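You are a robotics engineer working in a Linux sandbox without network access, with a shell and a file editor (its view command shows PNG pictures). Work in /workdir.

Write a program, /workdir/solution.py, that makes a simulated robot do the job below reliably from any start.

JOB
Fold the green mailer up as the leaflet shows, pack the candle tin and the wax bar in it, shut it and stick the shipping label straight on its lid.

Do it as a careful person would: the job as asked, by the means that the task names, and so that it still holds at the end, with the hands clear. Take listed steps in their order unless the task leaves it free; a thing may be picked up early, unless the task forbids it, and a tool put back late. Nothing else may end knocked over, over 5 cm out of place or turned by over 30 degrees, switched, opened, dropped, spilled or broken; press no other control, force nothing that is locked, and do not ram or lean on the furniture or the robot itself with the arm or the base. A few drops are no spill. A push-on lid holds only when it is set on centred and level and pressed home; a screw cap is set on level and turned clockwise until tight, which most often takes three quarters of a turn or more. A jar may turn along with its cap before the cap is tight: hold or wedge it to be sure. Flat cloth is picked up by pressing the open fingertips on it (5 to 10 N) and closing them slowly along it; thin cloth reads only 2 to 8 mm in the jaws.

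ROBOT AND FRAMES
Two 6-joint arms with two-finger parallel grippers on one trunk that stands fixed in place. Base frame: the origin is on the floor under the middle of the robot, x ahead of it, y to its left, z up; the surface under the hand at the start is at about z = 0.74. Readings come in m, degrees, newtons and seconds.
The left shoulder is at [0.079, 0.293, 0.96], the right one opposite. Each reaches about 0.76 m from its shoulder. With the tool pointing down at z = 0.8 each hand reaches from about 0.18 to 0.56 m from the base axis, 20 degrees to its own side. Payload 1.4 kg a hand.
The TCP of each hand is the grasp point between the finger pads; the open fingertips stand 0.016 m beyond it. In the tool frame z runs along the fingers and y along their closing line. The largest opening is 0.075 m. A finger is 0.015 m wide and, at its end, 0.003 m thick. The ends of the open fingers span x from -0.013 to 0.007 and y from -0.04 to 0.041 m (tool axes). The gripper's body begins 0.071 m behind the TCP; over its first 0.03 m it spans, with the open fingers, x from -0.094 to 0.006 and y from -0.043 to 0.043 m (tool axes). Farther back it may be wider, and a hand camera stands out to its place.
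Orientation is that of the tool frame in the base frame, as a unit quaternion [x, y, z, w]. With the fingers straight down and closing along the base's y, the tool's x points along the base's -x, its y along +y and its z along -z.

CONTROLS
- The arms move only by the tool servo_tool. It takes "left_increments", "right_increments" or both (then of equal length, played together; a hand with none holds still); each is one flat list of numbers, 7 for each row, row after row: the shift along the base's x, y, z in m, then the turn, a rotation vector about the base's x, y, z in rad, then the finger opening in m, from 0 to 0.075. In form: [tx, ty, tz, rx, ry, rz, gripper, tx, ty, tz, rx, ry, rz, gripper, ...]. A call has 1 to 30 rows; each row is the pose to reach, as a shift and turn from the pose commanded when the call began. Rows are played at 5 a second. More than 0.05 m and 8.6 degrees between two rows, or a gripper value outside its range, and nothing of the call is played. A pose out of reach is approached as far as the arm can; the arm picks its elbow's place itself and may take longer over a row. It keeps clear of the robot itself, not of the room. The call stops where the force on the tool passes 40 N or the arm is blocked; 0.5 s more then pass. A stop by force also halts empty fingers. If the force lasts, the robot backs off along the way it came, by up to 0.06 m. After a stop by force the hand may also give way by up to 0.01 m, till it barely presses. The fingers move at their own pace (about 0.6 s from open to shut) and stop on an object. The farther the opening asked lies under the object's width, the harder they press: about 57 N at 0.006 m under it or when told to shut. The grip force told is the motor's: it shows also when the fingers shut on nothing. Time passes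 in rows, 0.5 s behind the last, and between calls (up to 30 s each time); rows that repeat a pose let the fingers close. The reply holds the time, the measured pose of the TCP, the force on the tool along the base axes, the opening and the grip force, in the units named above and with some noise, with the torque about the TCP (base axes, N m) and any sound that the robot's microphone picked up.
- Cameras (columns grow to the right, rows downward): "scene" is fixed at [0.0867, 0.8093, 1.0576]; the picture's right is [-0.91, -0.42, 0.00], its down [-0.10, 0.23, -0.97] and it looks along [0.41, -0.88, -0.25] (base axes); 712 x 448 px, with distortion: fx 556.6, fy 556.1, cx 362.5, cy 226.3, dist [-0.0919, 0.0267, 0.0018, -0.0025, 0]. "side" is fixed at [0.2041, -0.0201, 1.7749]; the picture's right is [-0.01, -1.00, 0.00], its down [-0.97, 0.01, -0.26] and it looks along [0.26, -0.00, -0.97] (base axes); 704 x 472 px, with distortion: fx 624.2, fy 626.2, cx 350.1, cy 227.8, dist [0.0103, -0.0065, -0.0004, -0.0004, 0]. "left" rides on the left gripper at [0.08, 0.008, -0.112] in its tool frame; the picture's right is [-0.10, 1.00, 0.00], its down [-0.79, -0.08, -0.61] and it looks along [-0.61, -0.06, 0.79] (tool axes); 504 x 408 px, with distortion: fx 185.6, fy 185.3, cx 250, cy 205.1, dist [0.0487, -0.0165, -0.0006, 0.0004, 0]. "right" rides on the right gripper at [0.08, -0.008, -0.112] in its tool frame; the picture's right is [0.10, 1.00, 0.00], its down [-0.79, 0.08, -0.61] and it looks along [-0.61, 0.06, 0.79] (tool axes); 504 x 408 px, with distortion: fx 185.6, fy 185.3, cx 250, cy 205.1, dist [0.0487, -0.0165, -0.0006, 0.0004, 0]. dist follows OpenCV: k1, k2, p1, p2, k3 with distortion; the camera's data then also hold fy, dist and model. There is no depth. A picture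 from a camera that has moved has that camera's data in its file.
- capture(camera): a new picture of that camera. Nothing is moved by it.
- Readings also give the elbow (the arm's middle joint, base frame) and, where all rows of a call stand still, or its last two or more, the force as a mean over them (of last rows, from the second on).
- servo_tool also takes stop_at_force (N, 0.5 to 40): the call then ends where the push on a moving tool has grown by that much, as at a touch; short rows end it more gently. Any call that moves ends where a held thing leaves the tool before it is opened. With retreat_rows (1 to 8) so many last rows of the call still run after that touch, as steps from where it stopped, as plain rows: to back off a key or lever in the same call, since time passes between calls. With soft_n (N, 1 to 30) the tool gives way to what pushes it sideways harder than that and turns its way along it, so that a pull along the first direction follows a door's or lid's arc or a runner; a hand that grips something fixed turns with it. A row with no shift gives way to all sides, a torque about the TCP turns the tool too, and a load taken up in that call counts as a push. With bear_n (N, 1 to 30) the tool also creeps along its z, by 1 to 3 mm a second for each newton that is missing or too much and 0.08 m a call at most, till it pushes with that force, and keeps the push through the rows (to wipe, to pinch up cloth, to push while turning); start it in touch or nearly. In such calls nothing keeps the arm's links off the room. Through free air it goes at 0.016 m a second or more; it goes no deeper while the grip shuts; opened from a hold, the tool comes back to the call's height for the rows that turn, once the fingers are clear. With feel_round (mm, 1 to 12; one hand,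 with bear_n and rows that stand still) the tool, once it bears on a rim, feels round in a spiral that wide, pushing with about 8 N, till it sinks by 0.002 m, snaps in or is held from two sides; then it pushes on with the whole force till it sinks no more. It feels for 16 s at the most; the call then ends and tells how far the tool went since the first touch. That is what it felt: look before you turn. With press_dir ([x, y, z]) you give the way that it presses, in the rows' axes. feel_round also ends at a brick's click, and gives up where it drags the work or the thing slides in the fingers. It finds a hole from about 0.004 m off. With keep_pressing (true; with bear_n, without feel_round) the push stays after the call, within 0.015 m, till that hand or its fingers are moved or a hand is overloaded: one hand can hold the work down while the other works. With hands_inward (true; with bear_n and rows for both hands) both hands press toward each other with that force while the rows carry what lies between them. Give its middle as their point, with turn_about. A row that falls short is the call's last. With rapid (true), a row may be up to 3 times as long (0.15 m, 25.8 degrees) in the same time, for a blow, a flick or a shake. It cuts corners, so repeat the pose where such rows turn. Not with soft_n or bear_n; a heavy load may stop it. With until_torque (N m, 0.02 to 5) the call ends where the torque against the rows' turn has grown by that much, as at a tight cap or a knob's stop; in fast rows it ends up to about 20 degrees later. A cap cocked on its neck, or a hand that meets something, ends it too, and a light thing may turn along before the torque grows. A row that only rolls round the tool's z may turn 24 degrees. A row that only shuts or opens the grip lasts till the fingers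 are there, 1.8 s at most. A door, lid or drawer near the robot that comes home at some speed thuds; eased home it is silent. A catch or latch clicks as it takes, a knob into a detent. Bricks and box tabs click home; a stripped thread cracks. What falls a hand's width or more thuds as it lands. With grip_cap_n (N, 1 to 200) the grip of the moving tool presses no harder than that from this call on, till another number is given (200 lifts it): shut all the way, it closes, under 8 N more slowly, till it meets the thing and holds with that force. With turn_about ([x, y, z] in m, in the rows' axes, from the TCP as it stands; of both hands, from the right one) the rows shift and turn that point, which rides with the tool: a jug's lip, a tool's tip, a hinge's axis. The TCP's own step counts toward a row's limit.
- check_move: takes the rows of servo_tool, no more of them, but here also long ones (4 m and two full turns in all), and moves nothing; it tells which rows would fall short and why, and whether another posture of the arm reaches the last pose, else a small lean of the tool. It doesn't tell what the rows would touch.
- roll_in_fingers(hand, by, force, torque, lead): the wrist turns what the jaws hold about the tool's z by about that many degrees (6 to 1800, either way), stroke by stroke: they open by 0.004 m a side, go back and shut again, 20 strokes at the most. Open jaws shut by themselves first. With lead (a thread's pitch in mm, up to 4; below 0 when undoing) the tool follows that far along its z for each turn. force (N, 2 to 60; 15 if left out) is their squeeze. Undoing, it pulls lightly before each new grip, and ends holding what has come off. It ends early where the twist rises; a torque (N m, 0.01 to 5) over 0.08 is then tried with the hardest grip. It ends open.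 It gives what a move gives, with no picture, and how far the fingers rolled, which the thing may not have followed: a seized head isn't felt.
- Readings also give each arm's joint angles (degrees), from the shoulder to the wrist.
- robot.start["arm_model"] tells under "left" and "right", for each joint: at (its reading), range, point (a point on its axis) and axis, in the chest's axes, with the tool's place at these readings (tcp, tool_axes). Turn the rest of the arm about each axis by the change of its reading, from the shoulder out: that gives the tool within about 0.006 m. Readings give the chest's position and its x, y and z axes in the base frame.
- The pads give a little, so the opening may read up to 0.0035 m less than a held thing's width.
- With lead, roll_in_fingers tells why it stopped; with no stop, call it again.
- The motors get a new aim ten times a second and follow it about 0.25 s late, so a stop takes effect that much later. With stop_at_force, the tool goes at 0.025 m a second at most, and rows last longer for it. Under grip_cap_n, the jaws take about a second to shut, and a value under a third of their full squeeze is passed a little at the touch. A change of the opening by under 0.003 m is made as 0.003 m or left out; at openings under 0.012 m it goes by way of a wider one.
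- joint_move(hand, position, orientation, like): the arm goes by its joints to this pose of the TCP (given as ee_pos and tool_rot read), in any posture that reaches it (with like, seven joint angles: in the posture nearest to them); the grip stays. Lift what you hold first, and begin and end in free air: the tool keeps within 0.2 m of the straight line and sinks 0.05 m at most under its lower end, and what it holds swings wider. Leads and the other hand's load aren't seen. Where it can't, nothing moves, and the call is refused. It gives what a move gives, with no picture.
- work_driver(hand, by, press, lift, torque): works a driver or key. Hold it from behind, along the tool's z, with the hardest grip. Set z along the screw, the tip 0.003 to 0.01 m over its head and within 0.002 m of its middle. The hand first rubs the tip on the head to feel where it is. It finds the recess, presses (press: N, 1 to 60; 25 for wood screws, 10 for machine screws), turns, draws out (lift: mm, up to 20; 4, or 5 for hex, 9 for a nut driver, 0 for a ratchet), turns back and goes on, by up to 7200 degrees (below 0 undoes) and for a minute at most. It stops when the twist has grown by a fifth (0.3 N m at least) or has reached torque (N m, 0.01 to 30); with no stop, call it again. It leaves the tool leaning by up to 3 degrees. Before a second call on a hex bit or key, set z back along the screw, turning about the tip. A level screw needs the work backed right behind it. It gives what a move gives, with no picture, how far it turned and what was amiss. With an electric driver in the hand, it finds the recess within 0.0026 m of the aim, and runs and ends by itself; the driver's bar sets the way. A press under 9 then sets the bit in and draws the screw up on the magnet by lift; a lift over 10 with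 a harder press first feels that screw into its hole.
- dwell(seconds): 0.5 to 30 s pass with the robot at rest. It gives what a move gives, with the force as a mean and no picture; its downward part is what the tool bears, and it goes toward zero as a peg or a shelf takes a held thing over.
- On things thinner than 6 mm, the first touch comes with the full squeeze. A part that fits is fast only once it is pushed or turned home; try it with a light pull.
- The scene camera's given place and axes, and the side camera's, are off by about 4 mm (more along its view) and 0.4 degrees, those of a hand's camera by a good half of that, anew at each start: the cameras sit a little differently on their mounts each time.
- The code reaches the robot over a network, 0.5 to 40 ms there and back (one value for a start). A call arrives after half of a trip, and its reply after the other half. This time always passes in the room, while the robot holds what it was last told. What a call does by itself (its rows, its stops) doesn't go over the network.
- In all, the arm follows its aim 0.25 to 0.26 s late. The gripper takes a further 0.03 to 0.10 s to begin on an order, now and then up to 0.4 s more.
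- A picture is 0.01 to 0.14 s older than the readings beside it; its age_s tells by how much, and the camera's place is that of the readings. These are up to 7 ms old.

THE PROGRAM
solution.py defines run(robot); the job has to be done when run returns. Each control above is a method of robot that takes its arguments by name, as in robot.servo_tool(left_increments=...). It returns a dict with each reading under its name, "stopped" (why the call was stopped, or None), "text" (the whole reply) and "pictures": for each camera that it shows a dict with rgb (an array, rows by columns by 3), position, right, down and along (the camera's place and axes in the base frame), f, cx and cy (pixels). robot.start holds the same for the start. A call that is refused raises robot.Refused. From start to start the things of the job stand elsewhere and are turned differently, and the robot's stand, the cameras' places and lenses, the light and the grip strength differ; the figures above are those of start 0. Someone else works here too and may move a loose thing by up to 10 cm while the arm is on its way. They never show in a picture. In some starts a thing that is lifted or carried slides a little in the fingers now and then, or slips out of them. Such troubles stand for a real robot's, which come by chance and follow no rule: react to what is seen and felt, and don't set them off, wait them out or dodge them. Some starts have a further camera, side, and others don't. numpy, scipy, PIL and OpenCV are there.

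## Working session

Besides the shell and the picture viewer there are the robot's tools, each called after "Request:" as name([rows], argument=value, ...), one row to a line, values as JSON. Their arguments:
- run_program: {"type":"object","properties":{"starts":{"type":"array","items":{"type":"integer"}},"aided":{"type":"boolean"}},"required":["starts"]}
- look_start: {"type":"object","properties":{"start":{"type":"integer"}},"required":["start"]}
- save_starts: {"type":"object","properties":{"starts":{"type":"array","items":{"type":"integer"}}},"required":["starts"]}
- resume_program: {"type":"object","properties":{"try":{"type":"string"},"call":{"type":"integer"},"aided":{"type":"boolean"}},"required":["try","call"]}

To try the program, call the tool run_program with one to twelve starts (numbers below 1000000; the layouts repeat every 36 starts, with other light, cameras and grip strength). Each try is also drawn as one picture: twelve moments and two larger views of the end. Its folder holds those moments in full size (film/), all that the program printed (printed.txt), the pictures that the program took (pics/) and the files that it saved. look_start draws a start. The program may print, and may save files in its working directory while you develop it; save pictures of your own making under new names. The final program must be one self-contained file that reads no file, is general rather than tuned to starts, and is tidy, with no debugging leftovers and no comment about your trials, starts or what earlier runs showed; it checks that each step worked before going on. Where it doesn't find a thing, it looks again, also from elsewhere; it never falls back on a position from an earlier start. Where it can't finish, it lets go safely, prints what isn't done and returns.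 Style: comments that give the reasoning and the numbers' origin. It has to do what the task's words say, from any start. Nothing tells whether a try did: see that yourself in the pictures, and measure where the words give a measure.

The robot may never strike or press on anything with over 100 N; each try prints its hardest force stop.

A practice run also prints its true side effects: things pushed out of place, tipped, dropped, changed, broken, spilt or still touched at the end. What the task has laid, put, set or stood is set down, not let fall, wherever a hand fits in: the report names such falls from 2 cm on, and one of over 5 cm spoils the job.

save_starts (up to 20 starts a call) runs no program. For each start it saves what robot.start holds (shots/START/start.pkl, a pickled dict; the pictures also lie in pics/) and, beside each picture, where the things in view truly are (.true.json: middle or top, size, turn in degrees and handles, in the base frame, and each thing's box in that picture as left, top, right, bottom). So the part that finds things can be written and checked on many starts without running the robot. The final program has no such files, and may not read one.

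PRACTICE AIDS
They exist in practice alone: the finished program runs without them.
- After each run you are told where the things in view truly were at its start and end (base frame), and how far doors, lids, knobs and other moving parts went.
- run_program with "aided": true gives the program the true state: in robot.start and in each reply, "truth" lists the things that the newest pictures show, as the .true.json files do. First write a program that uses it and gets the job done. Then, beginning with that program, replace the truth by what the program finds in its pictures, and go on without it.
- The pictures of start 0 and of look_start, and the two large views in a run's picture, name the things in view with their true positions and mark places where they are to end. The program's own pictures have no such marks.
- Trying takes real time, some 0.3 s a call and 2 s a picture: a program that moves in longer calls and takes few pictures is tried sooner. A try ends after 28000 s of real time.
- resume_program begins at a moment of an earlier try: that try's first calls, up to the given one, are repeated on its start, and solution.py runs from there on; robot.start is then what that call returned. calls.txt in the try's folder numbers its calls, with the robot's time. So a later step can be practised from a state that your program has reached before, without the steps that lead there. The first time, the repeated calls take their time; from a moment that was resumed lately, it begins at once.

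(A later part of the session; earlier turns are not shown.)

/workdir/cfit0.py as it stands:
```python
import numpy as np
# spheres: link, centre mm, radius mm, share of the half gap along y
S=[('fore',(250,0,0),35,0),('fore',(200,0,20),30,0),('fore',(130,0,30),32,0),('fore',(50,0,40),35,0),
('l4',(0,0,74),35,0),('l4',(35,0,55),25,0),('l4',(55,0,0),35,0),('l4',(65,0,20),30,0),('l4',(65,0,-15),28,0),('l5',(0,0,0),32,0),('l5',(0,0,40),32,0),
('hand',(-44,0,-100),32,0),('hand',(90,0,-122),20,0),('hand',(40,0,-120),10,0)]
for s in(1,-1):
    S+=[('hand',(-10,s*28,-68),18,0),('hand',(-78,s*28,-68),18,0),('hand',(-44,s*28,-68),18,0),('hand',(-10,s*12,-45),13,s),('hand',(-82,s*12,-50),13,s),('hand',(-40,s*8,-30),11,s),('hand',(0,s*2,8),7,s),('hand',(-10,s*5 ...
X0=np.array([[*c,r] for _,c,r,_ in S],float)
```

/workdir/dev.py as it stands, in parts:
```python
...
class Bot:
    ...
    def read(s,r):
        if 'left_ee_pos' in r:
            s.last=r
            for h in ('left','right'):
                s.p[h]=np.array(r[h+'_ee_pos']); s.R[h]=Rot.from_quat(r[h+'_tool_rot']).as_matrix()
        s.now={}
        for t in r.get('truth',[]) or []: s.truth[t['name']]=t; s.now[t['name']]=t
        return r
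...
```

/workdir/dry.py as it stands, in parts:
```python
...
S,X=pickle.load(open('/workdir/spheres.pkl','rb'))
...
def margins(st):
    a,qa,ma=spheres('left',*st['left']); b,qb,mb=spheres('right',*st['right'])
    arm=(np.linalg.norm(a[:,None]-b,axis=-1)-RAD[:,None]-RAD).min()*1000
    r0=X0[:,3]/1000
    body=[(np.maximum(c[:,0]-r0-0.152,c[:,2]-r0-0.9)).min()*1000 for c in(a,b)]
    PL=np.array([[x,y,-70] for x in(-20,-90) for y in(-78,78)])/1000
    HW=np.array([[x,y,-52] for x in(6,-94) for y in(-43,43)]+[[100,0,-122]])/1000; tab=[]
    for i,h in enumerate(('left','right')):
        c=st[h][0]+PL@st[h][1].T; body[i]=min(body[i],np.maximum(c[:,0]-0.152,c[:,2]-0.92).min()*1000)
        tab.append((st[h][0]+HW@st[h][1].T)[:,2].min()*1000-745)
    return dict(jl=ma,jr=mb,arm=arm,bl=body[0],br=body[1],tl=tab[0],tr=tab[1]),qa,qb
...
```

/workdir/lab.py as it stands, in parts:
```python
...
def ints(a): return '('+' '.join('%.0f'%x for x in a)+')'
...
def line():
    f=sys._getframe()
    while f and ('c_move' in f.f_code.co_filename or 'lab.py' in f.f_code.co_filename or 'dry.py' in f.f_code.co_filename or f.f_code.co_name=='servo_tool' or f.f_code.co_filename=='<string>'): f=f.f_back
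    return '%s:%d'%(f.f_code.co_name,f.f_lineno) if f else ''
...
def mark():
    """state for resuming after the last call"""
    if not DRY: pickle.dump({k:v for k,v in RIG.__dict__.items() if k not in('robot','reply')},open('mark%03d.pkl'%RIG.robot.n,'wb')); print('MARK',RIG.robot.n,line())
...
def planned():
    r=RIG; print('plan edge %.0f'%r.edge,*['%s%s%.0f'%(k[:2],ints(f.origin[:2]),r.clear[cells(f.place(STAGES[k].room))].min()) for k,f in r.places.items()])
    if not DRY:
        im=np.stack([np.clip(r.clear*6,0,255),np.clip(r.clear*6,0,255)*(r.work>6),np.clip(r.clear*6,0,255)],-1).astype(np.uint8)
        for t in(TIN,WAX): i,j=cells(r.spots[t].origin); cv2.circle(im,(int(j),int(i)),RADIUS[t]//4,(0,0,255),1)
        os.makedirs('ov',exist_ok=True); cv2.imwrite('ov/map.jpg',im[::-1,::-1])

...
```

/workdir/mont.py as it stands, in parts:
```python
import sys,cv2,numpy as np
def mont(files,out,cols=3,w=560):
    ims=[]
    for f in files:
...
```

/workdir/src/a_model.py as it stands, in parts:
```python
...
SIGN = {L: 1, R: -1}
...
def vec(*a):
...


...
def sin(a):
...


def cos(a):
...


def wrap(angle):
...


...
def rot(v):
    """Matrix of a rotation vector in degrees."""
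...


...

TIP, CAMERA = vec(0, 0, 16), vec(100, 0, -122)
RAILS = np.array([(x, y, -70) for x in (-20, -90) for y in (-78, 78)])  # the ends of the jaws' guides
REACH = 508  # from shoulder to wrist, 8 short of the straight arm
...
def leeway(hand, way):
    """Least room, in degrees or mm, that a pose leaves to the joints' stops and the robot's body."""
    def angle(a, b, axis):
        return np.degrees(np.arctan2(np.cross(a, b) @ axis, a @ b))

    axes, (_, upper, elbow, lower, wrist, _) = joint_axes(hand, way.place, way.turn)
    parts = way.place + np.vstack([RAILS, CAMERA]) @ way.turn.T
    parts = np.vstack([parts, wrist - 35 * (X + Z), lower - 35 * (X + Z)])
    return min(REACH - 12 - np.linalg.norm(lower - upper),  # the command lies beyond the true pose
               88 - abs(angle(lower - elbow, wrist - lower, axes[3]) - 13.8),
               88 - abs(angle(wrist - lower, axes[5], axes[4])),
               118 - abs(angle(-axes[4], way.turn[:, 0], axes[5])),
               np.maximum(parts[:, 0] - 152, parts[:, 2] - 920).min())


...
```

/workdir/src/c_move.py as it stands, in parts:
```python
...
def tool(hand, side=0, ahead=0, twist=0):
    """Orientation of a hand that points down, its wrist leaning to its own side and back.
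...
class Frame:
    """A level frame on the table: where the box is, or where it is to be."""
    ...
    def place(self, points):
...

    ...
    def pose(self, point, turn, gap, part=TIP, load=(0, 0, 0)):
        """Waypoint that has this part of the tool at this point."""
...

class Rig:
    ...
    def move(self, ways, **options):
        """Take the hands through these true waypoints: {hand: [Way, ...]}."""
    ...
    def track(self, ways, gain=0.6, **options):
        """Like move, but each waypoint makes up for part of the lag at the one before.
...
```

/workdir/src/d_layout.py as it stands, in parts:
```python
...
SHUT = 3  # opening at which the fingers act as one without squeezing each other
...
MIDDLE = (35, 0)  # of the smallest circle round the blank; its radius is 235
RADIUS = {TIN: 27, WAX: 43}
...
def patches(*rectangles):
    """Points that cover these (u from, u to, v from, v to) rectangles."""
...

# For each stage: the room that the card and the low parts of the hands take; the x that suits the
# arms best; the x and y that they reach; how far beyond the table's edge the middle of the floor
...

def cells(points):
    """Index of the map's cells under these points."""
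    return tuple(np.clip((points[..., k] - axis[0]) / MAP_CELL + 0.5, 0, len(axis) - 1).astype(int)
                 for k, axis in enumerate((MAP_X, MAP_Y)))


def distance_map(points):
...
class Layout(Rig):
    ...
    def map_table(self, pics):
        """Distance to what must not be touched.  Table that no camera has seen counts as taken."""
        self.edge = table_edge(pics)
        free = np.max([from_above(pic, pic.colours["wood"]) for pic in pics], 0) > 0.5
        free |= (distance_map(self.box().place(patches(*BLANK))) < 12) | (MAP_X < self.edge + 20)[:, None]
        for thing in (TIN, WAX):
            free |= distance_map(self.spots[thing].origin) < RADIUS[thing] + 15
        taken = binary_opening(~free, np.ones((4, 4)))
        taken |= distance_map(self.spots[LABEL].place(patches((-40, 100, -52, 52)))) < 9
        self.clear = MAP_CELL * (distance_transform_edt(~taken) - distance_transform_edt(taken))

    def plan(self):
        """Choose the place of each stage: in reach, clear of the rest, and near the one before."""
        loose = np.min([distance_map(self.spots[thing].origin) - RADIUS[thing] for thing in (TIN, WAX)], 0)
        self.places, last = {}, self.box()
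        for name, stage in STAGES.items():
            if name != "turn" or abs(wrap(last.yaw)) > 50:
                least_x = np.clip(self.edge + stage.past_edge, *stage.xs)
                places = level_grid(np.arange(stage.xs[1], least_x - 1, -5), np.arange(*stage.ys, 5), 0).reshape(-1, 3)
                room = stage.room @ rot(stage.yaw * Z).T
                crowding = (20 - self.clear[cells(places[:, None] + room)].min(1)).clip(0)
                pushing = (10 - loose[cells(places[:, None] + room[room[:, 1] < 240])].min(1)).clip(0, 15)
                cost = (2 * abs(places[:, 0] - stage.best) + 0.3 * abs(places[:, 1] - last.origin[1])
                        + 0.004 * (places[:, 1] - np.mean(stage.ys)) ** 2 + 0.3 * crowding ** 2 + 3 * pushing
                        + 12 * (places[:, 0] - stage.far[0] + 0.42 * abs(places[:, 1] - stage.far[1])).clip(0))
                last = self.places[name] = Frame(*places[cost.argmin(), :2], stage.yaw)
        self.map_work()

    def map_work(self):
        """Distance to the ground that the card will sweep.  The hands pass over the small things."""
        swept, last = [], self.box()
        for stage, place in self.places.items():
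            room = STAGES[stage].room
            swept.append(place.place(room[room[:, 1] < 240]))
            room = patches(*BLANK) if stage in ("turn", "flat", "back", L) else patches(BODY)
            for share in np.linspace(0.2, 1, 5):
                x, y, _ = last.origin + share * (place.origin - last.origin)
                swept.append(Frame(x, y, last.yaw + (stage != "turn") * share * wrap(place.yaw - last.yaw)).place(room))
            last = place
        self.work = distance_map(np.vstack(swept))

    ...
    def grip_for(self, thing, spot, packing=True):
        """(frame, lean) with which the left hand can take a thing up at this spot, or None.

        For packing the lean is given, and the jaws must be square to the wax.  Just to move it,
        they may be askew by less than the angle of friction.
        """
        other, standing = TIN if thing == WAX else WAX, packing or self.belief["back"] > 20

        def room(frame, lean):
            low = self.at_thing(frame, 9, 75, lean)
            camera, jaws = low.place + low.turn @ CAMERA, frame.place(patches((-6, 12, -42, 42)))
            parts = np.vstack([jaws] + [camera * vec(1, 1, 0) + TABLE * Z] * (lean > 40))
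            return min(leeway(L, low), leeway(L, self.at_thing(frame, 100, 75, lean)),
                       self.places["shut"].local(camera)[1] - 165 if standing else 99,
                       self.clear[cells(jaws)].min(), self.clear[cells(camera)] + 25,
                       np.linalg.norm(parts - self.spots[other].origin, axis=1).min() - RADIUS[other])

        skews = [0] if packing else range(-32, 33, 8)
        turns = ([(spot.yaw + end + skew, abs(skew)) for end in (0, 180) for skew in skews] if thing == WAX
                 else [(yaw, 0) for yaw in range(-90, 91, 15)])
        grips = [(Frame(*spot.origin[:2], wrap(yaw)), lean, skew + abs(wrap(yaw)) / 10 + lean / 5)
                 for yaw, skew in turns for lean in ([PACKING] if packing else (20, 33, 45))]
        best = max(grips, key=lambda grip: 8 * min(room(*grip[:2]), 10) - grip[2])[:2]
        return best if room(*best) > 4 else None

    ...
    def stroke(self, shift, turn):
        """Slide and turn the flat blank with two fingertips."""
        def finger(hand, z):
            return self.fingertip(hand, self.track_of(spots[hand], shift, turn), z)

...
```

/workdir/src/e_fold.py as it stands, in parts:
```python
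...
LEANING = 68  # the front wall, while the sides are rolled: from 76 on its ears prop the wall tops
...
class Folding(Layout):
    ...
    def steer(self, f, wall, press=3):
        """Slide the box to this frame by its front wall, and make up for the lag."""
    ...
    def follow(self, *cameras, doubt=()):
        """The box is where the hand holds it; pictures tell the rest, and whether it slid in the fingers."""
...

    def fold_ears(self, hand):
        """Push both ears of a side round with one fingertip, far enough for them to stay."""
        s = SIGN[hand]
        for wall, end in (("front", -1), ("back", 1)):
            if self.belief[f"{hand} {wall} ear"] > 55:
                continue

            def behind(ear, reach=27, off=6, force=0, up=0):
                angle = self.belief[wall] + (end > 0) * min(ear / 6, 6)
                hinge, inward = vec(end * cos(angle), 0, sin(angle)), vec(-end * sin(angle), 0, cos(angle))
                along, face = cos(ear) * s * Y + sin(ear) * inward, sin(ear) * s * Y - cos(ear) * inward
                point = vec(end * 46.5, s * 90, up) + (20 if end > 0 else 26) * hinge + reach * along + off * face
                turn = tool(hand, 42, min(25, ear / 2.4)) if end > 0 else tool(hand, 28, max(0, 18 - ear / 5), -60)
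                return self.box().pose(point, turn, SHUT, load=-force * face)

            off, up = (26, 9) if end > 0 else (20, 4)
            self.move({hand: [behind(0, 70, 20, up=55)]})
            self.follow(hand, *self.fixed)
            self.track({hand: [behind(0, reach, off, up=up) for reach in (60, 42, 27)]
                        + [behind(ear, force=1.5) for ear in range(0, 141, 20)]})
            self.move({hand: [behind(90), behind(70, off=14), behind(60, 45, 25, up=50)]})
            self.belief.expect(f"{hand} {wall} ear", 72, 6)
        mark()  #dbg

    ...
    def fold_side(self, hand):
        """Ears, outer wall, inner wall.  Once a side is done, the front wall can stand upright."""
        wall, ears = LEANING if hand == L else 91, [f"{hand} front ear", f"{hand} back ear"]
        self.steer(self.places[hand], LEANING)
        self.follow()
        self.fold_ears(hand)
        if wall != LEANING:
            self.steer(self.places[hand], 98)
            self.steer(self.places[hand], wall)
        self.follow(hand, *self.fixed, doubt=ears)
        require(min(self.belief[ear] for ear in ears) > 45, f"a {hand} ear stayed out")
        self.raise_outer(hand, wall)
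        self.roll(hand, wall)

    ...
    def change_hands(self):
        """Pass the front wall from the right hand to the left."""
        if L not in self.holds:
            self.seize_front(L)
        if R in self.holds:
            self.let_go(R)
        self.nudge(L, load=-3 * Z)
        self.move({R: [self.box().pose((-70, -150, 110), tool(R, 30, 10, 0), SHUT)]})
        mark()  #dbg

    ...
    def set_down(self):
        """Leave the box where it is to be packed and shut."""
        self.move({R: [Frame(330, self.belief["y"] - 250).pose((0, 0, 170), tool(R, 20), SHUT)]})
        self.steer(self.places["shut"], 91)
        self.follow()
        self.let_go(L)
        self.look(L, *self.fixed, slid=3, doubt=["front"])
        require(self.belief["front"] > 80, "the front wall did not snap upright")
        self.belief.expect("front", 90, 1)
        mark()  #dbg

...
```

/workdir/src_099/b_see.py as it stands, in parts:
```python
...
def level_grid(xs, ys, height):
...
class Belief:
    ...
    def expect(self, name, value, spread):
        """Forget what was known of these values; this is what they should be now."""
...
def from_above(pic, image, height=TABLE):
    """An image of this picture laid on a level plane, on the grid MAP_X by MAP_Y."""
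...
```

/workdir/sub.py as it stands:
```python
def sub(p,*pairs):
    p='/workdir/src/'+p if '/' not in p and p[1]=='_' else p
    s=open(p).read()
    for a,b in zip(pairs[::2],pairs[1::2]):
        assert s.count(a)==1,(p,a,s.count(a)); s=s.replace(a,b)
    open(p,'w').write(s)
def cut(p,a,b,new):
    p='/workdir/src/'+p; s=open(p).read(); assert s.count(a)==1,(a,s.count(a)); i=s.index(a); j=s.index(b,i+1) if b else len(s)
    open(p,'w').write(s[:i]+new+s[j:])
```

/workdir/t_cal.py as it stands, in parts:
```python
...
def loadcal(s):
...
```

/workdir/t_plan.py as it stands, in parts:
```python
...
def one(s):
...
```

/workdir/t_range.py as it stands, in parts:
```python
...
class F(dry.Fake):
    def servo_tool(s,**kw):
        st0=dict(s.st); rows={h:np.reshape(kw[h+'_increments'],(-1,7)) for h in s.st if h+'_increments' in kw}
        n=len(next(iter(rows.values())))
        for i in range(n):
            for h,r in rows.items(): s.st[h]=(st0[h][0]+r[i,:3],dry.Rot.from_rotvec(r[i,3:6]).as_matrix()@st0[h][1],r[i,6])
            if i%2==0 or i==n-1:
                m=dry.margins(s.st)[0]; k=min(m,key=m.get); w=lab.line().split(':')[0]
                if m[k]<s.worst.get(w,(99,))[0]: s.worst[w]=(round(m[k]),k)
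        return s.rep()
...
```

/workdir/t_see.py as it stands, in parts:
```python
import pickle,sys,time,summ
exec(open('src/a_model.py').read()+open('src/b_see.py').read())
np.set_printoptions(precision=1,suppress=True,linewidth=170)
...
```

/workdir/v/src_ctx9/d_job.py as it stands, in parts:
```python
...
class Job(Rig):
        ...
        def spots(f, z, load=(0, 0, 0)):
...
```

```bash
cd /workdir; cat > /tmp/e.py <<'E'
from sub import *
cut('d_layout.py','# For each stage: the room','def cells(points)','''# For each stage: the room that the card and the hands take below the feeder's top; the x that suits
# the arms best; how far beyond the table's edge the middle of the floor has to be; the yaws that the
# box may have; and the poses (hand, fingertips, lean and twist) that come nearest to the arms' limits.
Stage = namedtuple("Stage", "room x past_edge yaws poses")
BODY = (-112, 120, -137, 137)
BLANK = [(-112, 200, -137, 137), (200, 257, -78, 78), (-49, 49, -228, 228)]
DISC = patches((-235, 235, -235, 235))
STAGES = {
    "turn": Stage(DISC[np.linalg.norm(DISC, axis=1) < 237] + vec(*MIDDLE, 0), 430, 90, [0],
                  [(L, (35, -60, 0), (10, 25, 30)), (R, (35, 60, 0), (10, 25, 30))]),
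    "flat": Stage(patches(*BLANK, (-110, 77, -280, 0)), 385, 92, [5],
                  [(R, (-79, -134, 14), (45, 4, -3)), (R, (-43, -97, 42), (45, -20, -20)), (L, (0, 25, 30), (32, 0, 30))]),
    "back": Stage(patches(*BLANK, (110, 255, 50, 230), (-110, 20, -265, 0)), 360, 56, [-5, 0, 5],
                  [(R, (116, -46, 117), (37, -7, 91)), (R, (-60, -45, 33), (38, 22, 90)), (L, (155, 50, 20), (45, 0, 45))]),
    L: Stage(patches(BODY, (-60, 110, -290, 340), (-140, 170, 245, 310)), 380, 60, [-10, -5, 0, 5],
             [(L, (79, 150, 7), (42, 0, 0)), (L, (-81, 93, 86), (38, 22, 90)), (R, (-73, -74, 74), (38, 22, 90))]),
    R: Stage(patches(BODY, (-60, 110, -340, 0), (-144, 173, -315, -185)), 375, 60, [-20, -15, -10, -5, 0],
             [(R, (-5, -90, 101), (-2, 0, 0)), (R, (-74, -150, 21), (28, 18, -60)), (R, (79, -150, 7), (42, 0, 0)),
              (R, (-74, -117, 21), (28, 18, -60)), (L, (-60, 58, 33), (38, 22, 90))]),
    "stand": Stage(patches(BODY, (35, 173, -270, -125)), 360, 55, [-25, -20, -15, -10, -5, 0],
                   [(R, (181, -120, 103), (55, 10, 0)), (R, (177, -62, 106), (55, 10, 0)), (L, (-45, 55, 33), (38, 0, 90))]),
    "shut": Stage(patches((-112, 62, -125, 210)), 445, 60, [-15, -10, -5, 0],
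                  [(L, (45, 120, 120), (55, 0, 90)), (R, (45, -120, 120), (55, 0, 90)), (R, (45, -15, 176), (32, 0, 90)),
                   (L, (45, 15, 176), (32, 0, 90)), (R, (-28, -20, 73), (19, 68, -83))]),
}


''')
cut('d_layout.py','    def plan(self)','    def map_work','''    def place_for(self, stage, last):
        """The place for a stage: in reach, clear of the rest, and near the one before."""
        loose = np.min([distance_map(self.spots[thing].origin) - RADIUS[thing] for thing in (TIN, WAX)], 0)
        x, y, _ = level_grid(np.arange(340, 481, 5), np.arange(-60, 201, 10), 0).reshape(-1, 3).T
        choices = []
        for yaw in stage.yaws:
            room = np.c_[x, y, x][:, None] + stage.room @ rot(yaw * Z).T
            crowding = (20 - self.clear[cells(room)].min(1)).clip(0)
            pushing = (10 - loose[cells(room[:, stage.room[:, 1] < 240])].min(1)).clip(0, 15)
            overhang = (self.edge + stage.past_edge + abs(yaw) - x).clip(0)
            cost = (abs(x - stage.x) + 0.3 * abs(y - last.origin[1]) + 0.002 * y ** 2 + 1.5 * abs(yaw)
                    + 0.3 * crowding ** 2 + 3 * pushing + 2 * overhang ** 2)
            choices += zip(cost, x, y, [yaw] * len(x))
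        least, best = np.inf, None
        for cost, *place in sorted(choices):
            if cost > least:
                break
            f = Frame(*place)
            cost += sum(0.6 * max(0, 8 - leeway(hand, f.pose(point, tool(hand, *angles), 0))) ** 2
                        for hand, point, angles in stage.poses)
            if cost < least:
                least, best = cost, f
        return best

    def plan(self):
        self.places, last = {}, self.box()
        for name, stage in STAGES.items():
            if name != "turn" or abs(wrap(last.yaw)) > 50:
                last = self.places[name] = self.place_for(stage, last)
        self.map_work()

''')
sub('a_model.py','''    """Least room, in degrees or mm, that a pose leaves to the joints' stops and the robot's body."""''',
'''    """Least room, in degrees or mm, that a pose leaves to the joints' stops and the robot's body.

    The arm's length counts half, as a little more lean makes up for it.
    """''',
'''    return min(REACH - 12 - np.linalg.norm(lower - upper),  # the command lies beyond the true pose''','''    return min((REACH - np.linalg.norm(lower - upper)) / 2,''')
s=open('lab.py').read()
s=s.replace("'%s%s%.0f'%(k[:2],ints(f.origin[:2]),r.clear[cells(f.place(STAGES[k].room))].min())","'%s%s%.0f/%.0f'%(k[:2],ints([*f.origin[:2],f.yaw][:2+(f.yaw!=0)]),min(99,r.clear[cells(f.place(STAGES[k].room))].min()),min(leeway(h,f.pose(p,tool(h,*a),0)) for h,p,a in STAGES[k].poses))")
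open('lab.py','w').write(s)
E
python3 /tmp/e.py; time python3 t_plan.py f "[0,3,5,7,9,10,11,13,21,24,27,30,32,34]" 2>&1 | cut -c1-330
```

```text
multiprocessing.pool.RemoteTraceback: 
"""
Traceback (most recent call last):
  File "/workdir/t_plan.py", line 18, in one
    r.lay_out(); o+=' shoves %d'%n[0]+''.join(' %s%s>%s'%(t[0],ints(was[t][:2]),ints(r.spots[t].origin[:2])) for t in was if np.linalg.norm(was[t]-r.spots[t].origin)>1)
    ~~~~~~~~~^^
  File "/workdir/src/d_layout.py", line 345, in lay_out
    attempt(self.clear_the_way, self.find_blank_again)
    ~~~~~~~^^^^^^^^^^^^^^^^^^^^^^^^^^^^^^^^^^^^^^^^^^^
  File "/workdir/src/a_model.py", line 38, in attempt
    return step()
  File "/workdir/src/d_layout.py", line 258, in clear_the_way
    self.shove(max(amiss, key=lambda thing: bool(self.grip_for(thing, self.spots[thing], False))))
    ~~~~~~~~~~^^^^^^^^^^^^^^^^^^^^^^^^^^^^^^^^^^^^^^^^^^^^^^^^^^^^^^^^^^^^^^^^^^^^^^^^^^^^^^^^^^^^
  File "/workdir/t_plan.py", line 15, in shove
    def shove(t): n[0]+=1; sh(t)
                           ~~^^^
  File "/workdir/src/d_layout.py", line 242, in shove
    if self.take_up(thing, *grip):
       ~~~~~~~~~~~~^^^^^^^^^^^^^^
TypeError: Value after * must be an iterable, not NoneType
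"""

The above exception was the direct cause of the following exception:

Traceback (most recent call last):
  File "/workdir/t_plan.py", line 25, in <module>
    for l in Pool(2).map(one,eval(sys.argv[2])): print(l)
             ~~~~~~~~~~~^^^^^^^^^^^^^^^^^^^^^^^
TypeError: Value after * must be an iterable, not NoneType
real	0m17.806s
user	0m32.759s
sys	0m1.239s
```

```bash
cd /workdir; cat > /tmp/e.py <<'E'
from sub import *
sub('d_layout.py','return best if room(*best) > 4 else None','return best if room(*best) > (4 if packing else -5) else None')
E
python3 /tmp/e.py; time python3 t_plan.py f "range(36)" 2>&1 | sed 's/edge //; s/ shoves 0//' | cut -c1-300 | tail -40
```

```text
0 236 fl(370 -20 5)16/41 ba(360 -20)78/19 le(380 -20 -5)20/30 ri(375 -20 -20)16/4 st(360 30)20/19 sh(445 10)99/7 (15, 70) fold_ears:-6br
1 288 fl(420 -20 5)46/30 ba(360 -20)99/19 le(385 -50 -10)95/13 ri(375 -50 -5)28/32 st(360 -50)28/13 sh(445 -10)99/7 shoves 1 c(321 145)>(350 260) (45, 70) 
2 336 fl(435 30 5)18/33 ba(390 -10)57/5 le(400 40 5)22/43 ri(395 90)22/12 st(395 70 -5)41/14 sh(445 10)99/7 shoves 1 c(685 241)>(503 388) (15, 70) 
3 200 fl(345 110 5)16/28 ba(360 60 -5)20/13 le(360 140 -5)20/12 ri(340 190)12/-5 st(360 150)16/7 sh(445 10)20/7 shoves 1 c(390 376)>(390 428) (15, 66) stroke:-3br fold_ears:-1br change_hands:-5br put_in:-15arm
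4 284 fl(380 -20 5)16/39 ba(360 -20)76/19 le(380 20)20/29 ri(380 -10 -20)23/7 st(360 -10 -15)20/37 sh(445 -10)99/7 shoves 1 w(467 167)>(462 324) (45, 70) fold_ears:-1br
5 248 fl(345 180 5)9/28 ba(360 130 -5)20/8 le(355 100 -10)16/5 ri(360 40 -15)6/4 st(350 10 -25)20/30 sh(410 80 -5)16/6 shoves 1 w(517 379)>(502 420) (40, 70) find_below:-2bl take_up:-2bl fold_ears:-13br change_hands:-16br pick:-2bl
6 240 fl(350 10 5)28/33 ba(360 10)48/21 le(380 20)24/29 ri(375 70)24/21 st(360 40)64/19 sh(445 10)99/7 shoves 2 c(416 229)>(414 308) w(512 225)>(534 308) (15, 50) take_label:-11br
7 192 fl(360 100 5)14/40 ba(360 60)24/14 le(380 120)20/29 ri(340 170)20/3 st(360 100)20/15 sh(445 10)72/7 shoves 2 c(512 335)>(542 348) w(416 380)>(414 420) (45, 62) fold_ears:-1br
8 232 fl(385 10 5)20/41 ba(360 -30 -5)30/7 le(380 10)20/29 ri(375 50)12/24 st(360 40)72/19 sh(440 -30)99/3 shoves 2 c(459 214)>(462 300) w(654 278)>(582 276) (45, 54) 
9 348 tu(440 30)28/13 fl(445 30 5)28/30 ba(400 10)80/1 le(410 10)49/29 ri(420 10 -10)18/24 st(415 10 -10)24/20 sh(445 10)99/7 shoves 1 w(709 394)>(563 396) (15, 70) 
10 340 fl(440 120 5)18/26 ba(395 80)20/-5 le(400 130)16/20 ri(400 170 -5)8/-13 st(400 130 -5)20/5 sh(445 10)58/7 (15, 70) 
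11 248 fl(385 -40 5)40/35 ba(360 -40)65/16 le(380 -40)52/29 ri(375 -20)20/30 st(360 -20)96/16 sh(430 0)99/7 shoves 2 c(528 185)>(550 244) w(439 279)>(438 284) (45, 54) take_label:-12br
12 332 fl(430 70 5)54/35 ba(390 20)98/7 le(390 20)20/38 ri(395 80)16/15 st(385 50)34/7 sh(445 10)99/7 shoves 1 w(643 379)>(403 444) (15, 70) 
13 332 tu(430 40)18/13 fl(430 -10 5)8/30 ba(390 -10)34/5 le(395 -10)28/37 ri(405 -20 -15)16/19 st(405 0 -20)20/34 sh(445 0)85/9 shoves 1 w(571 271)>(515 340) (15, 70) 
14 236 fl(360 60 5)16/40 ba(355 60)16/16 le(380 80)24/29 ri(345 110 -5)16/9 st(350 70)32/23 sh(410 50)99/9 shoves 2 c(378 300)>(374 364) w(522 187)>(494 380) (45, 70) fold_ears:-8br
15 244 fl(385 -10 5)37/39 ba(360 -10)64/20 le(380 -10)24/29 ri(375 40)24/25 st(360 40)96/19 sh(445 10)99/7 (15, 66) 
16 340 fl(440 -40 5)60/23 ba(395 0)99/3 le(400 0)97/34 ri(400 0)34/25 st(400 0 -5)74/13 sh(445 0)99/9 shoves 1 w(482 201)>(547 300) (15, 70) 
17 236 fl(365 -50 5)20/37 ba(360 -50)74/15 le(380 -20)23/29 ri(375 30)17/26 st(360 -20 -10)18/35 sh(445 -10)99/7 shoves 1 w(452 159)>(478 284) (15, 70) 
18 340 tu(430 -30)24/17 fl(435 0 5)18/30 ba(395 0)88/3 le(400 0)34/34 ri(400 70)20/16 st(400 70 -5)49/12 sh(445 10)99/7 (15, 70) 
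19 200 fl(340 -30 5)4/23 ba(340 -40 5)4/13 le(380 -10 -10)16/16 ri(375 40)16/25 st(360 40)84/19 sh(445 40 -10)82/5 shoves 1 w(308 245)>(350 332) (40, 62) change_hands:-4br crease_wing:-7jl take_label:-10br
20 340 fl(440 50 5)16/31 ba(395 40)25/2 le(405 60 5)18/41 ri(400 110)20/3 st(400 70 -5)44/12 sh(445 0)99/9 shoves 1 c(532 243)>(499 356) (45, 70) 
21 352 fl(450 60 5)32/26 ba(405 10)52/-1 le(415 10)52/26 ri(425 10 -10)20/23 st(410 10 -5)16/8 sh(445 10)99/7 shoves 1 w(569 405)>(503 404) (15, 70) 
22 292 tu(430 -50)40/9 fl(390 -60 5)65/31 ba(360 -60)99/14 le(380 -60)54/29 ri(375 -40)24/31 st(360 -40)72/14 sh(445 -10)99/7 shoves 2 c(447 192)>(446 252) w(591 188)>(566 244) (15, 70) 
23 332 fl(430 70 5)56/35 ba(390 20)39/7 le(395 40)16/34 ri(395 90)16/12 st(385 50)40/7 sh(445 10)99/7 shoves 2 c(687 344)>(595 372) w(410 361)>(395 388) (15, 70) 
24 244 fl(385 180 5)22/40 ba(360 70)26/12 le(355 150 -5)16/7 ri(340 180)-9/-1 st(355 170)16/6 sh(445 40 -5)28/6 (20, 70) fold_ears:-1br change_hands:-10br withdraw:-1jr
25 288 fl(385 -60 5)32/32 ba(360 -60)87/14 le(380 -60)24/29 ri(375 -60 -15)27/14 st(360 -10)18/17 sh(445 -10)99/7 shoves 1 w(414 225)>(398 268) (15, 70) 
26 196 fl(385 110 5)16/40 ba(340 20)16/10 le(380 130)18/28 ri(345 160)16/5 st(360 110)12/13 sh(445 10)56/7 shoves 1 w(411 292)>(454 436) (15, 70) 
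27 340 fl(440 140 5)18/23 ba(395 10)20/4 le(405 10 -5)20/17 ri(420 10 -20)4/9 st(420 80 -25)18/12 sh(445 10)39/7 shoves 2 c(617 277)>(571 340) w(476 412)>(491 436) (15, 70) 
28 288 fl(385 -60 5)28/32 ba(355 -60 5)99/23 le(380 -50)20/29 ri(375 0)24/28 st(360 0)74/18 sh(445 0)99/9 shoves 1 w(644 167)>(558 260) (15, 70) 
29 192 fl(345 -30 5)18/28 ba(355 -30 5)16/21 le(360 -30 -5)18/12 ri(360 30 -15)16/6 st(360 60)24/19 sh(445 -10)96/7 (45, 70) fold_ears:-13br change_hands:-6br
30 292 fl(390 170 5)16/40 ba(360 70)52/12 le(380 70 -5)16/25 ri(375 -20 -20)16/4 st(370 20 -25)16/26 sh(445 20)16/5 (20, 70) fold_ears:-6br
31 292 fl(390 0 5)16/40 ba(360 -30)75/18 le(380 -30 -10)25/16 ri(375 70 -5)20/19 st(360 60)70/19 sh(445 -10)99/7 shoves 1 w(627 271)>(566 268) (45, 70) change_hands:-4br
32 352 fl(450 0 5)12/26 ba(405 20)24/-1 le(415 20)36/26 ri(425 10 -15)20/18 st(425 10 -20)16/31 sh(445 10)61/7 shoves 1 w(681 177)>(535 364) (15, 70) 
33 280 fl(385 70 5)43/40 ba(360 70)99/12 le(380 70)36/29 ri(375 70 -10)28/10 st(360 70)16/18 sh(445 10)99/7 (15, 70) 
34 292 fl(390 70 5)28/40 ba(360 70)68/12 le(380 70)28/29 ri(370 70 -10)18/10 st(360 70 -10)28/38 sh(445 10)66/7 (15, 70) 
35 348 fl(445 -40 5)20/22 ba(400 0)99/1 le(410 0)57/29 ri(420 -30 -10)20/27 st(415 -30 -10)24/18 sh(445 -10)99/7 shoves 2 c(451 144)>(451 284) w(645 107)>(571 300) (45, 70) 
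real	0m52.666s
user	1m32.212s
sys	0m2.813s
```

```bash
cd /workdir; python3 - <<'E'
import dry,numpy as np
from cfit0 import X0
for s,x in zip(dry.S,X0): print(s[0],np.round(x).astype(int).tolist(),s[3],end='; ')
E
cat > t_map.py <<'E'
import sys,os; a=eval(sys.argv[1]); sys.argv=['','p']
from t_plan import *
ims=[]
for s in a:
    one(s); r=lab.RIG; P,_=loadcal(s); p=P['side']; im=np.stack([from_above(p,p.rgb[...,k].astype(np.float32)) for k in(2,1,0)],-1).astype(np.uint8); im[r.clear<=0]//=2; im[r.clear<=0,2]+=100
    for q in r.spots[LABEL].place(patches((-16,104,-59,59))): im[cells(q)]=(255,0,0)
    ims.append(cv2.resize(im[60:220][::-1,::-1],None,fx=2,fy=2))
cv2.imwrite('v/a.png',np.vstack([np.hstack(ims[:2]),np.hstack(ims[2:])]))
E
python3 t_map.py "[0,24,19,27]"
```

```text
fore [250, 0, 0, 35] 0; fore [200, 0, 20, 30] 0; fore [130, 0, 30, 32] 0; fore [50, 0, 40, 35] 0; l4 [0, 0, 74, 35] 0; l4 [35, 0, 55, 25] 0; l4 [55, 0, 0, 35] 0; l4 [65, 0, 20, 30] 0; l4 [65, 0, -15, 28] 0; l5 [0, 0, 0, 32] 0; l5 [0, 0, 40, 32] 0; hand [-44, 0, -100, 32] 0; hand [90, 0, -122, 20] 0; hand [40, 0, -120, 10] 0; hand [-10, 28, -68, 18] 0; hand [-78, 28, -68, 18] 0; hand [-44, 28, -68, 18] 0; hand [-10, 12, -45, 13] 1; hand [-82, 12, -50, 13] 1; hand [-40, 8, -30, 11] 1; hand [0, 2, 8, 7] 1; hand [-10, 5, -15, 12] 1; hand [-10, -28, -68, 18] 0; hand [-78, -28, -68, 18] 0; hand [-44, -28, -68, 18] 0; hand [-10, -12, -45, 13] -1; hand [-82, -12, -50, 13] -1; hand [-40, -8, -30, 11] -1; hand [0, -2, 8, 7] -1; hand [-10, -5, -15, 12] -1; 
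```

View /workdir/v/a.png

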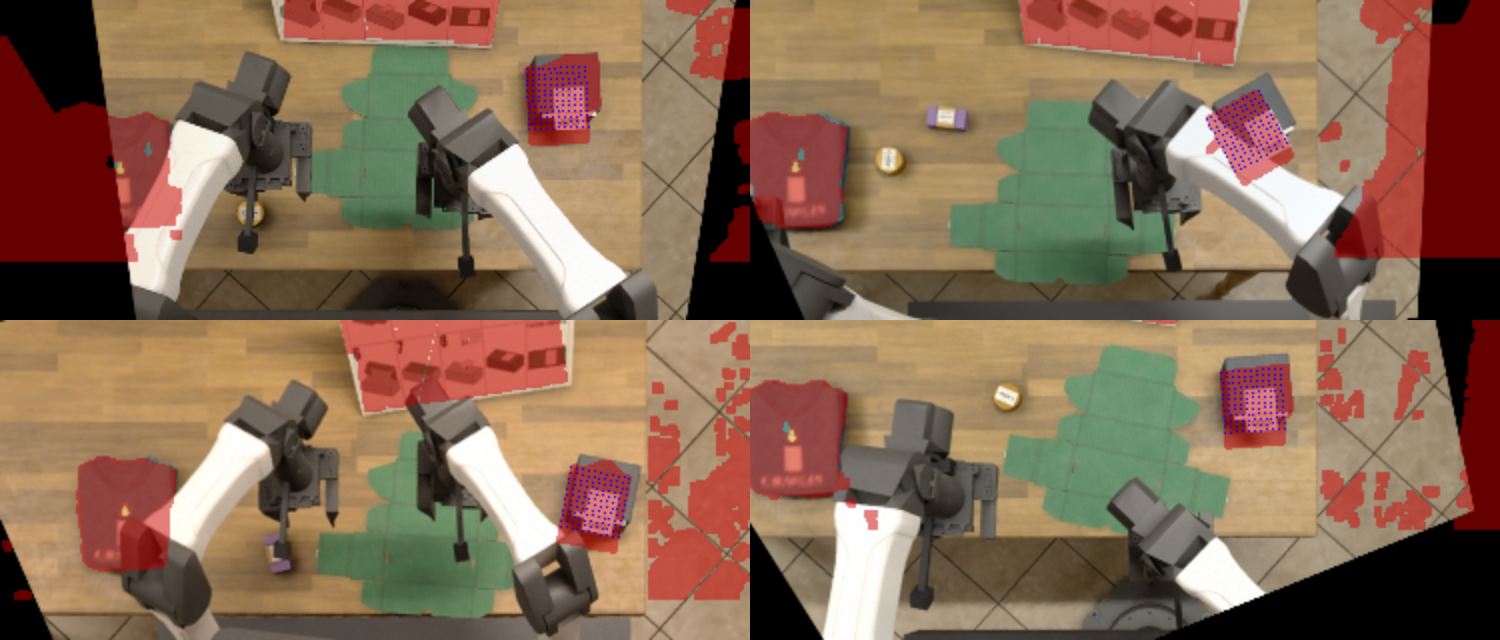

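```bash
cd /workdir; cat > /tmp/e.py <<'E'
from sub import *
sub('d_layout.py','patches((-40, 100, -52, 52))','patches(*FEEDER)',
'DISC = patches','FEEDER = [(-11, 99, -54, 54), (-35, 0, -20, 20)]  # and the label\'s overhang, from the label\'s middle\nDISC = patches')
sub('e_fold.py','(-70, -150, 110), tool(R, 30, 10, 0)','(-40, -160, 115), tool(R, 30, 0, 0)')
s=open('dry.py').read()
s=s.replace("    PL=np.array","    global WHO; WHO=[S[np.maximum(c[:,0]-r0-0.152,c[:,2]-r0-0.9).argmin()][:2] for c in(a,b)]\n    PL=np.array")
open('dry.py','w').write(s)
s=open('t_range.py').read()
s=s.replace("s.worst[w]=(round(m[k]),k)","s.worst[w]=(round(m[k]),k+(str(dry.WHO[k=='br'])+lab.line()[-4:] if k[0]=='b' and os.environ.get('WHO') else ''))")
open('t_range.py','w').write(s)
E
python3 /tmp/e.py; WHO=1 python3 t_plan.py f "[3,5,6,11,14,19,24,29]" 2>&1 | sed 's/edge //; s/ shoves 0//' | cut -c1-420 | tail -40
```

```text
3 200 fl(350 110 5)12/33 ba(360 30)20/19 le(355 100 -10)12/5 ri(340 190)12/-5 st(360 150)16/7 sh(445 10)20/7 (15, 66) stroke:-3br('hand', (90, 0, -122)):294 fold_ears:-1br('hand', (90, 0, -122)):228 change_hands:-1br('hand', (90, 0, -122)):335 put_in:-15arm
5 248 fl(345 90 5)16/28 ba(360 100)12/6 le(365 100 -10)16/15 ri(355 30 -15)16/1 st(350 10 -25)20/30 sh(420 80 -5)20/7 (30, 70) fold_ears:-18br('hand', (90, 0, -122)):228 pick:-2bl('hand', (90, 0, -122))k:15 find_below:-2bl('hand', (90, 0, -122)):212 take_up:-2bl('hand', (90, 0, -122)):231 crease_wing:-1jl
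6 240 fl(350 10 5)24/33 ba(360 10)45/21 le(380 20)20/29 ri(375 70)20/21 st(360 40)60/19 sh(445 10)99/7 shoves 2 c(416 229)>(414 308) w(512 225)>(534 308) (15, 50) take_label:-11br('hand', (90, 0, -122))l:41
11 248 fl(385 -40 5)40/35 ba(360 -40)65/16 le(380 -40)52/29 ri(375 -20)20/30 st(360 -20)96/16 sh(430 0)99/7 shoves 2 c(528 185)>(550 244) w(439 279)>(438 284) (45, 54) take_label:-12br('hand', (90, 0, -122))l:39
14 236 fl(355 20 5)16/38 ba(360 20 5)20/12 le(380 50 -10)20/14 ri(345 100)20/15 st(350 70)36/23 sh(410 50)99/9 shoves 2 c(378 300)>(382 340) w(522 187)>(502 340) (45, 70) 
19 200 fl(340 -30 5)4/23 ba(340 -40 5)4/13 le(380 -10 -10)16/16 ri(375 40)20/25 st(360 40)84/19 sh(445 40 -10)82/5 shoves 1 w(308 245)>(350 332) (40, 62) crease_wing:-7jl take_label:-10br('hand', (90, 0, -122))l:39
24 244 fl(385 180 5)22/40 ba(360 70)29/12 le(355 110 -10)16/5 ri(355 -30 -15)-9/1 st(340 80 -25)16/16 sh(445 40 -5)28/6 (20, 70) fold_ears:-18br('hand', (90, 0, -122)):228 change_hands:-1br('hand', (90, 0, -122)):335 withdraw:-1jr
29 192 fl(355 -40 5)16/38 ba(355 -40 5)16/22 le(370 -40 -5)16/22 ri(375 -10 -20)16/4 st(360 50)16/19 sh(445 -10)97/7 (45, 70) fold_ears:-6br('hand', (90, 0, -122)):228
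```

```bash
cd /workdir; cat > /tmp/e.py <<'E'
from sub import *
sub('a_model.py','''    parts = way.place + np.vstack([RAILS, CAMERA]) @ way.turn.T
    parts = np.vstack([parts, wrist - 35 * (X + Z), lower - 35 * (X + Z)])''','''    parts = np.vstack([way.place + RAILS @ way.turn.T, way.place + way.turn @ CAMERA - 20 * X,
                       wrist - 35 * (X + Z), lower - 35 * (X + Z)])''','vec(100, 0, -122)','vec(90, 0, -122)')
cut('d_layout.py','    R: Stage(','    "stand"','''    "ear": Stage(patches(BODY, (-49, 49, -228, 0), (50, 173, -315, -150)), 370, 50, [-25, -20, -15, -10, -5, 0],
                 [(R, (79, -150, 7), (42, 0, 0)), (L, (-60, 58, 33), (38, 22, 90))]),
    R: Stage(patches(BODY, (-60, 100, -330, 0), (-144, 20, -315, -150)), 375, 60, [-15, -10, -5, 0],
             [(R, (-5, -90, 101), (-2, 0, 0)), (R, (-74, -150, 21), (28, 18, -60)), (L, (-81, 93, 86), (38, 22, 90)),
              (R, (-5, -205, 28), (45, 0, 0))]),
''')
sub('d_layout.py','''[(L, (79, 150, 7), (42, 0, 0)), (L, (-81, 93, 86), (38, 22, 90)), (R, (-73, -74, 74), (38, 22, 90))]''',
'''[(L, (79, 150, 7), (42, 0, 0)), (L, (-81, 93, 86), (38, 22, 90)), (R, (-73, -74, 74), (38, 22, 90)),
              (L, (-74, 150, 21), (28, 18, -60))]''')
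cut('e_fold.py','    def fold_ears','    def finger(','''    def fold_ear(self, hand, wall, place):
        """Push an ear round with one fingertip, far enough for it to stay."""
        def behind(ear, reach=27, off=6, force=0, up=0):
            angle = self.belief[wall] + (end > 0) * min(ear / 6, 6)
            hinge, inward = vec(end * cos(angle), 0, sin(angle)), vec(-end * sin(angle), 0, cos(angle))
            along, face = cos(ear) * s * Y + sin(ear) * inward, sin(ear) * s * Y - cos(ear) * inward
            point = vec(end * 46.5, s * 90, up) + (20 if end > 0 else 26) * hinge + reach * along + off * face
            turn = tool(hand, 42, min(25, ear / 2.4)) if end > 0 else tool(hand, 28, max(0, 18 - ear / 5), -60)
            return self.box().pose(point, turn, SHUT, load=-force * face)

        s, (end, clear, high) = SIGN[hand], (1, 26, 9) if wall == "back" else (-1, 20, 4)
        self.steer(place, LEANING)
        self.follow()
        if self.belief[f"{hand} {wall} ear"] < 55:
            self.move({hand: [behind(0, 70, 20, up=55)]})
            self.follow(hand, *self.fixed)
            self.track({hand: [behind(0, reach, clear, up=high) for reach in (60, 42, 27)]
                        + [behind(ear, force=1.5) for ear in range(0, 141, 20)]})
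            self.move({hand: [behind(90), behind(70, off=14), behind(60, 45, 25, up=50), behind(60, 45, 35, up=85)]})
            self.belief.expect(f"{hand} {wall} ear", 72, 6)
        mark()  #dbg

''')
sub('e_fold.py','''        self.steer(self.places[hand], LEANING)
        self.follow()
        self.fold_ears(hand)
''','''        self.fold_ear(hand, "back", self.places[L if hand == L else "ear"])
        self.fold_ear(hand, "front", self.places[hand])
''')
E
python3 /tmp/e.py; WHO=1 python3 t_plan.py f "[3,5,6,10,11,14,19,24,27,29,30,32]" 2>&1 | sed 's/edge //; s/ shoves 0//' | cut -c1-420 | tail -40
```

```text
3 200 fl(350 110 5)12/23 ba(360 30)20/19 le(355 100 -10)12/5 ea(345 90 -25)16/7 ri(375 90 -15)12/2 st(360 150)16/7 sh(445 10)20/7 (15, 66) stroke:-3br('hand', (90, 0, -122)):297 steer:-6br('hand', (90, 0, -122))r:24 fold_ear:-7br('hand', (90, 0, -122)):224 put_in:-15arm
5 248 fl(345 90 5)16/18 ba(360 100)12/6 le(365 100 -10)16/15 ea(365 30 -25)18/23 ri(370 100 -10)17/9 st(350 10 -25)20/30 sh(420 80 -5)20/7 (30, 70) crease_wing:-1jl
6 240 fl(350 10 5)24/23 ba(360 10)45/21 le(380 20)20/29 ea(370 40)12/34 ri(375 60 -15)16/5 st(360 40)60/19 sh(445 10)99/7 shoves 2 c(416 229)>(414 308) w(512 225)>(534 308) (10, 46) take_label:-2br('hand', (90, 0, -122))l:41 view_lid:-1jr lay_label:-1jr dab:-1jr smooth_label:-1jr withdraw:-5jr
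10 340 fl(440 120 5)16/26 ba(395 80)20/-5 le(400 140)25/18 ea(390 160)16/29 ri(400 160 -5)11/-9 st(400 130 -5)20/5 sh(445 10)57/7 (15, 70) 
11 248 fl(385 -40 5)40/35 ba(360 -40)65/16 le(380 -40)52/29 ea(370 -40)28/32 ri(375 -30)20/24 st(360 -30)84/15 sh(430 0)99/7 shoves 2 c(528 185)>(550 244) w(439 279)>(438 284) (25, 50) 
14 236 fl(355 20 5)16/28 ba(360 20 5)20/12 le(380 50 -10)20/14 ea(370 40 -25)29/20 ri(375 20 -10)20/13 st(350 60)28/24 sh(410 50)99/9 shoves 2 c(378 300)>(374 340) w(522 187)>(494 340) (45, 70) 
19 200 fl(340 -30 5)4/13 ba(340 -40 5)4/13 le(380 -10 -10)16/16 ea(370 10)24/33 ri(375 30)20/24 st(360 30)84/19 sh(445 -10)88/7 shoves 1 w(308 245)>(350 300) (45, 46) 
24 244 fl(385 180 5)22/40 ba(360 70)29/12 le(355 110 -10)16/5 ea(345 90 -25)17/7 ri(375 70 -15)20/5 st(340 80 -25)16/16 sh(445 40 -5)28/6 (20, 70) steer:-6br('hand', (90, 0, -122))r:24 fold_ear:-7br('hand', (90, 0, -122)):224 withdraw:-1jr
27 340 fl(440 100 5)12/28 ba(395 10)20/4 le(400 10)16/34 ea(410 40 -20)16/25 ri(400 40)28/21 st(415 60 -20)18/22 sh(445 10)57/7 shoves 1 c(617 277)>(587 308) (15, 70) 
29 192 fl(355 -40 5)16/28 ba(355 -40 5)16/22 le(370 -40 -5)16/22 ea(370 -20 -20)20/41 ri(375 -20 -5)20/25 st(360 -20 -20)29/37 sh(445 -10)97/7 (45, 70) 
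30 292 fl(390 140 5)20/40 ba(360 70)52/12 le(380 70 -5)20/25 ea(370 70 -20)20/21 ri(375 70)16/21 st(360 70 -15)14/31 sh(445 20)20/5 (20, 70) 
32 352 fl(450 10 5)20/27 ba(405 20)24/-1 le(415 20)44/26 ea(410 20 -10)16/46 ri(415 20)52/21 st(415 30 -10)16/20 sh(445 10)85/7 shoves 1 w(681 177)>(535 364) (15, 70) 
```

```bash
cd /workdir; cat > /tmp/e.py <<'E'
from sub import *
sub('a_model.py','CAMERA - 20 * X','CAMERA - 10 * X')
sub('d_layout.py','''[(R, (79, -150, 7), (42, 0, 0)), (L, (-60, 58, 33), (38, 22, 90))]''','''[(R, (79, -150, 7), (42, 0, 0)), (R, (15, -130, 90), (42, 25, 0)), (L, (-60, 58, 33), (38, 22, 90))]''')
sub('e_fold.py','''Frame(330, self.belief["y"] - 250)''','''Frame(330, min(self.belief["y"], self.places["shut"].origin[1]) - 250)''')
E
python3 /tmp/e.py; WHO=1 python3 t_plan.py f "range(36)" 2>&1 | sed 's/^\([0-9]*\) .*sh(/\1 sh(/; s/ shoves 0//; s/ [cw]([0-9 ]*)>([0-9 ]*)//g; s/(.hand., (90, 0, -122))/cam/g' | grep "[a-z]:-\|TROUB\|rror" | cut -c1-220; ./rs.sh
```

```text
3 sh(445 10)20/7 (15, 66) stroke:-3brcam:297 fold_ear:-8brcam:226
5 sh(420 80 -5)20/7 (30, 70) fold_ear:-8brcam:226 pick:-2blcamk:15 find_below:-2blcam:215 take_up:-2blcam:234 crease_wing:-1jl
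6 sh(445 10)99/7 shoves 2 (45, 50) fold_ear:-3brcam:226 take_label:-6brcaml:39
11 sh(430 0)99/7 shoves 2 (45, 50) take_label:-7brcaml:41
19 sh(445 -10)88/7 shoves 1 (45, 58) take_label:-7brcaml:39
24 sh(445 40 -5)28/6 (20, 70) withdraw:-1jr
25 sh(440 -40)99/2 (40, 70) view_lid:-2jl lay_label:-2jl withdraw:-2jl
26 sh(445 10)56/7 shoves 1 (15, 70) fold_ear:-8brcam:226
```

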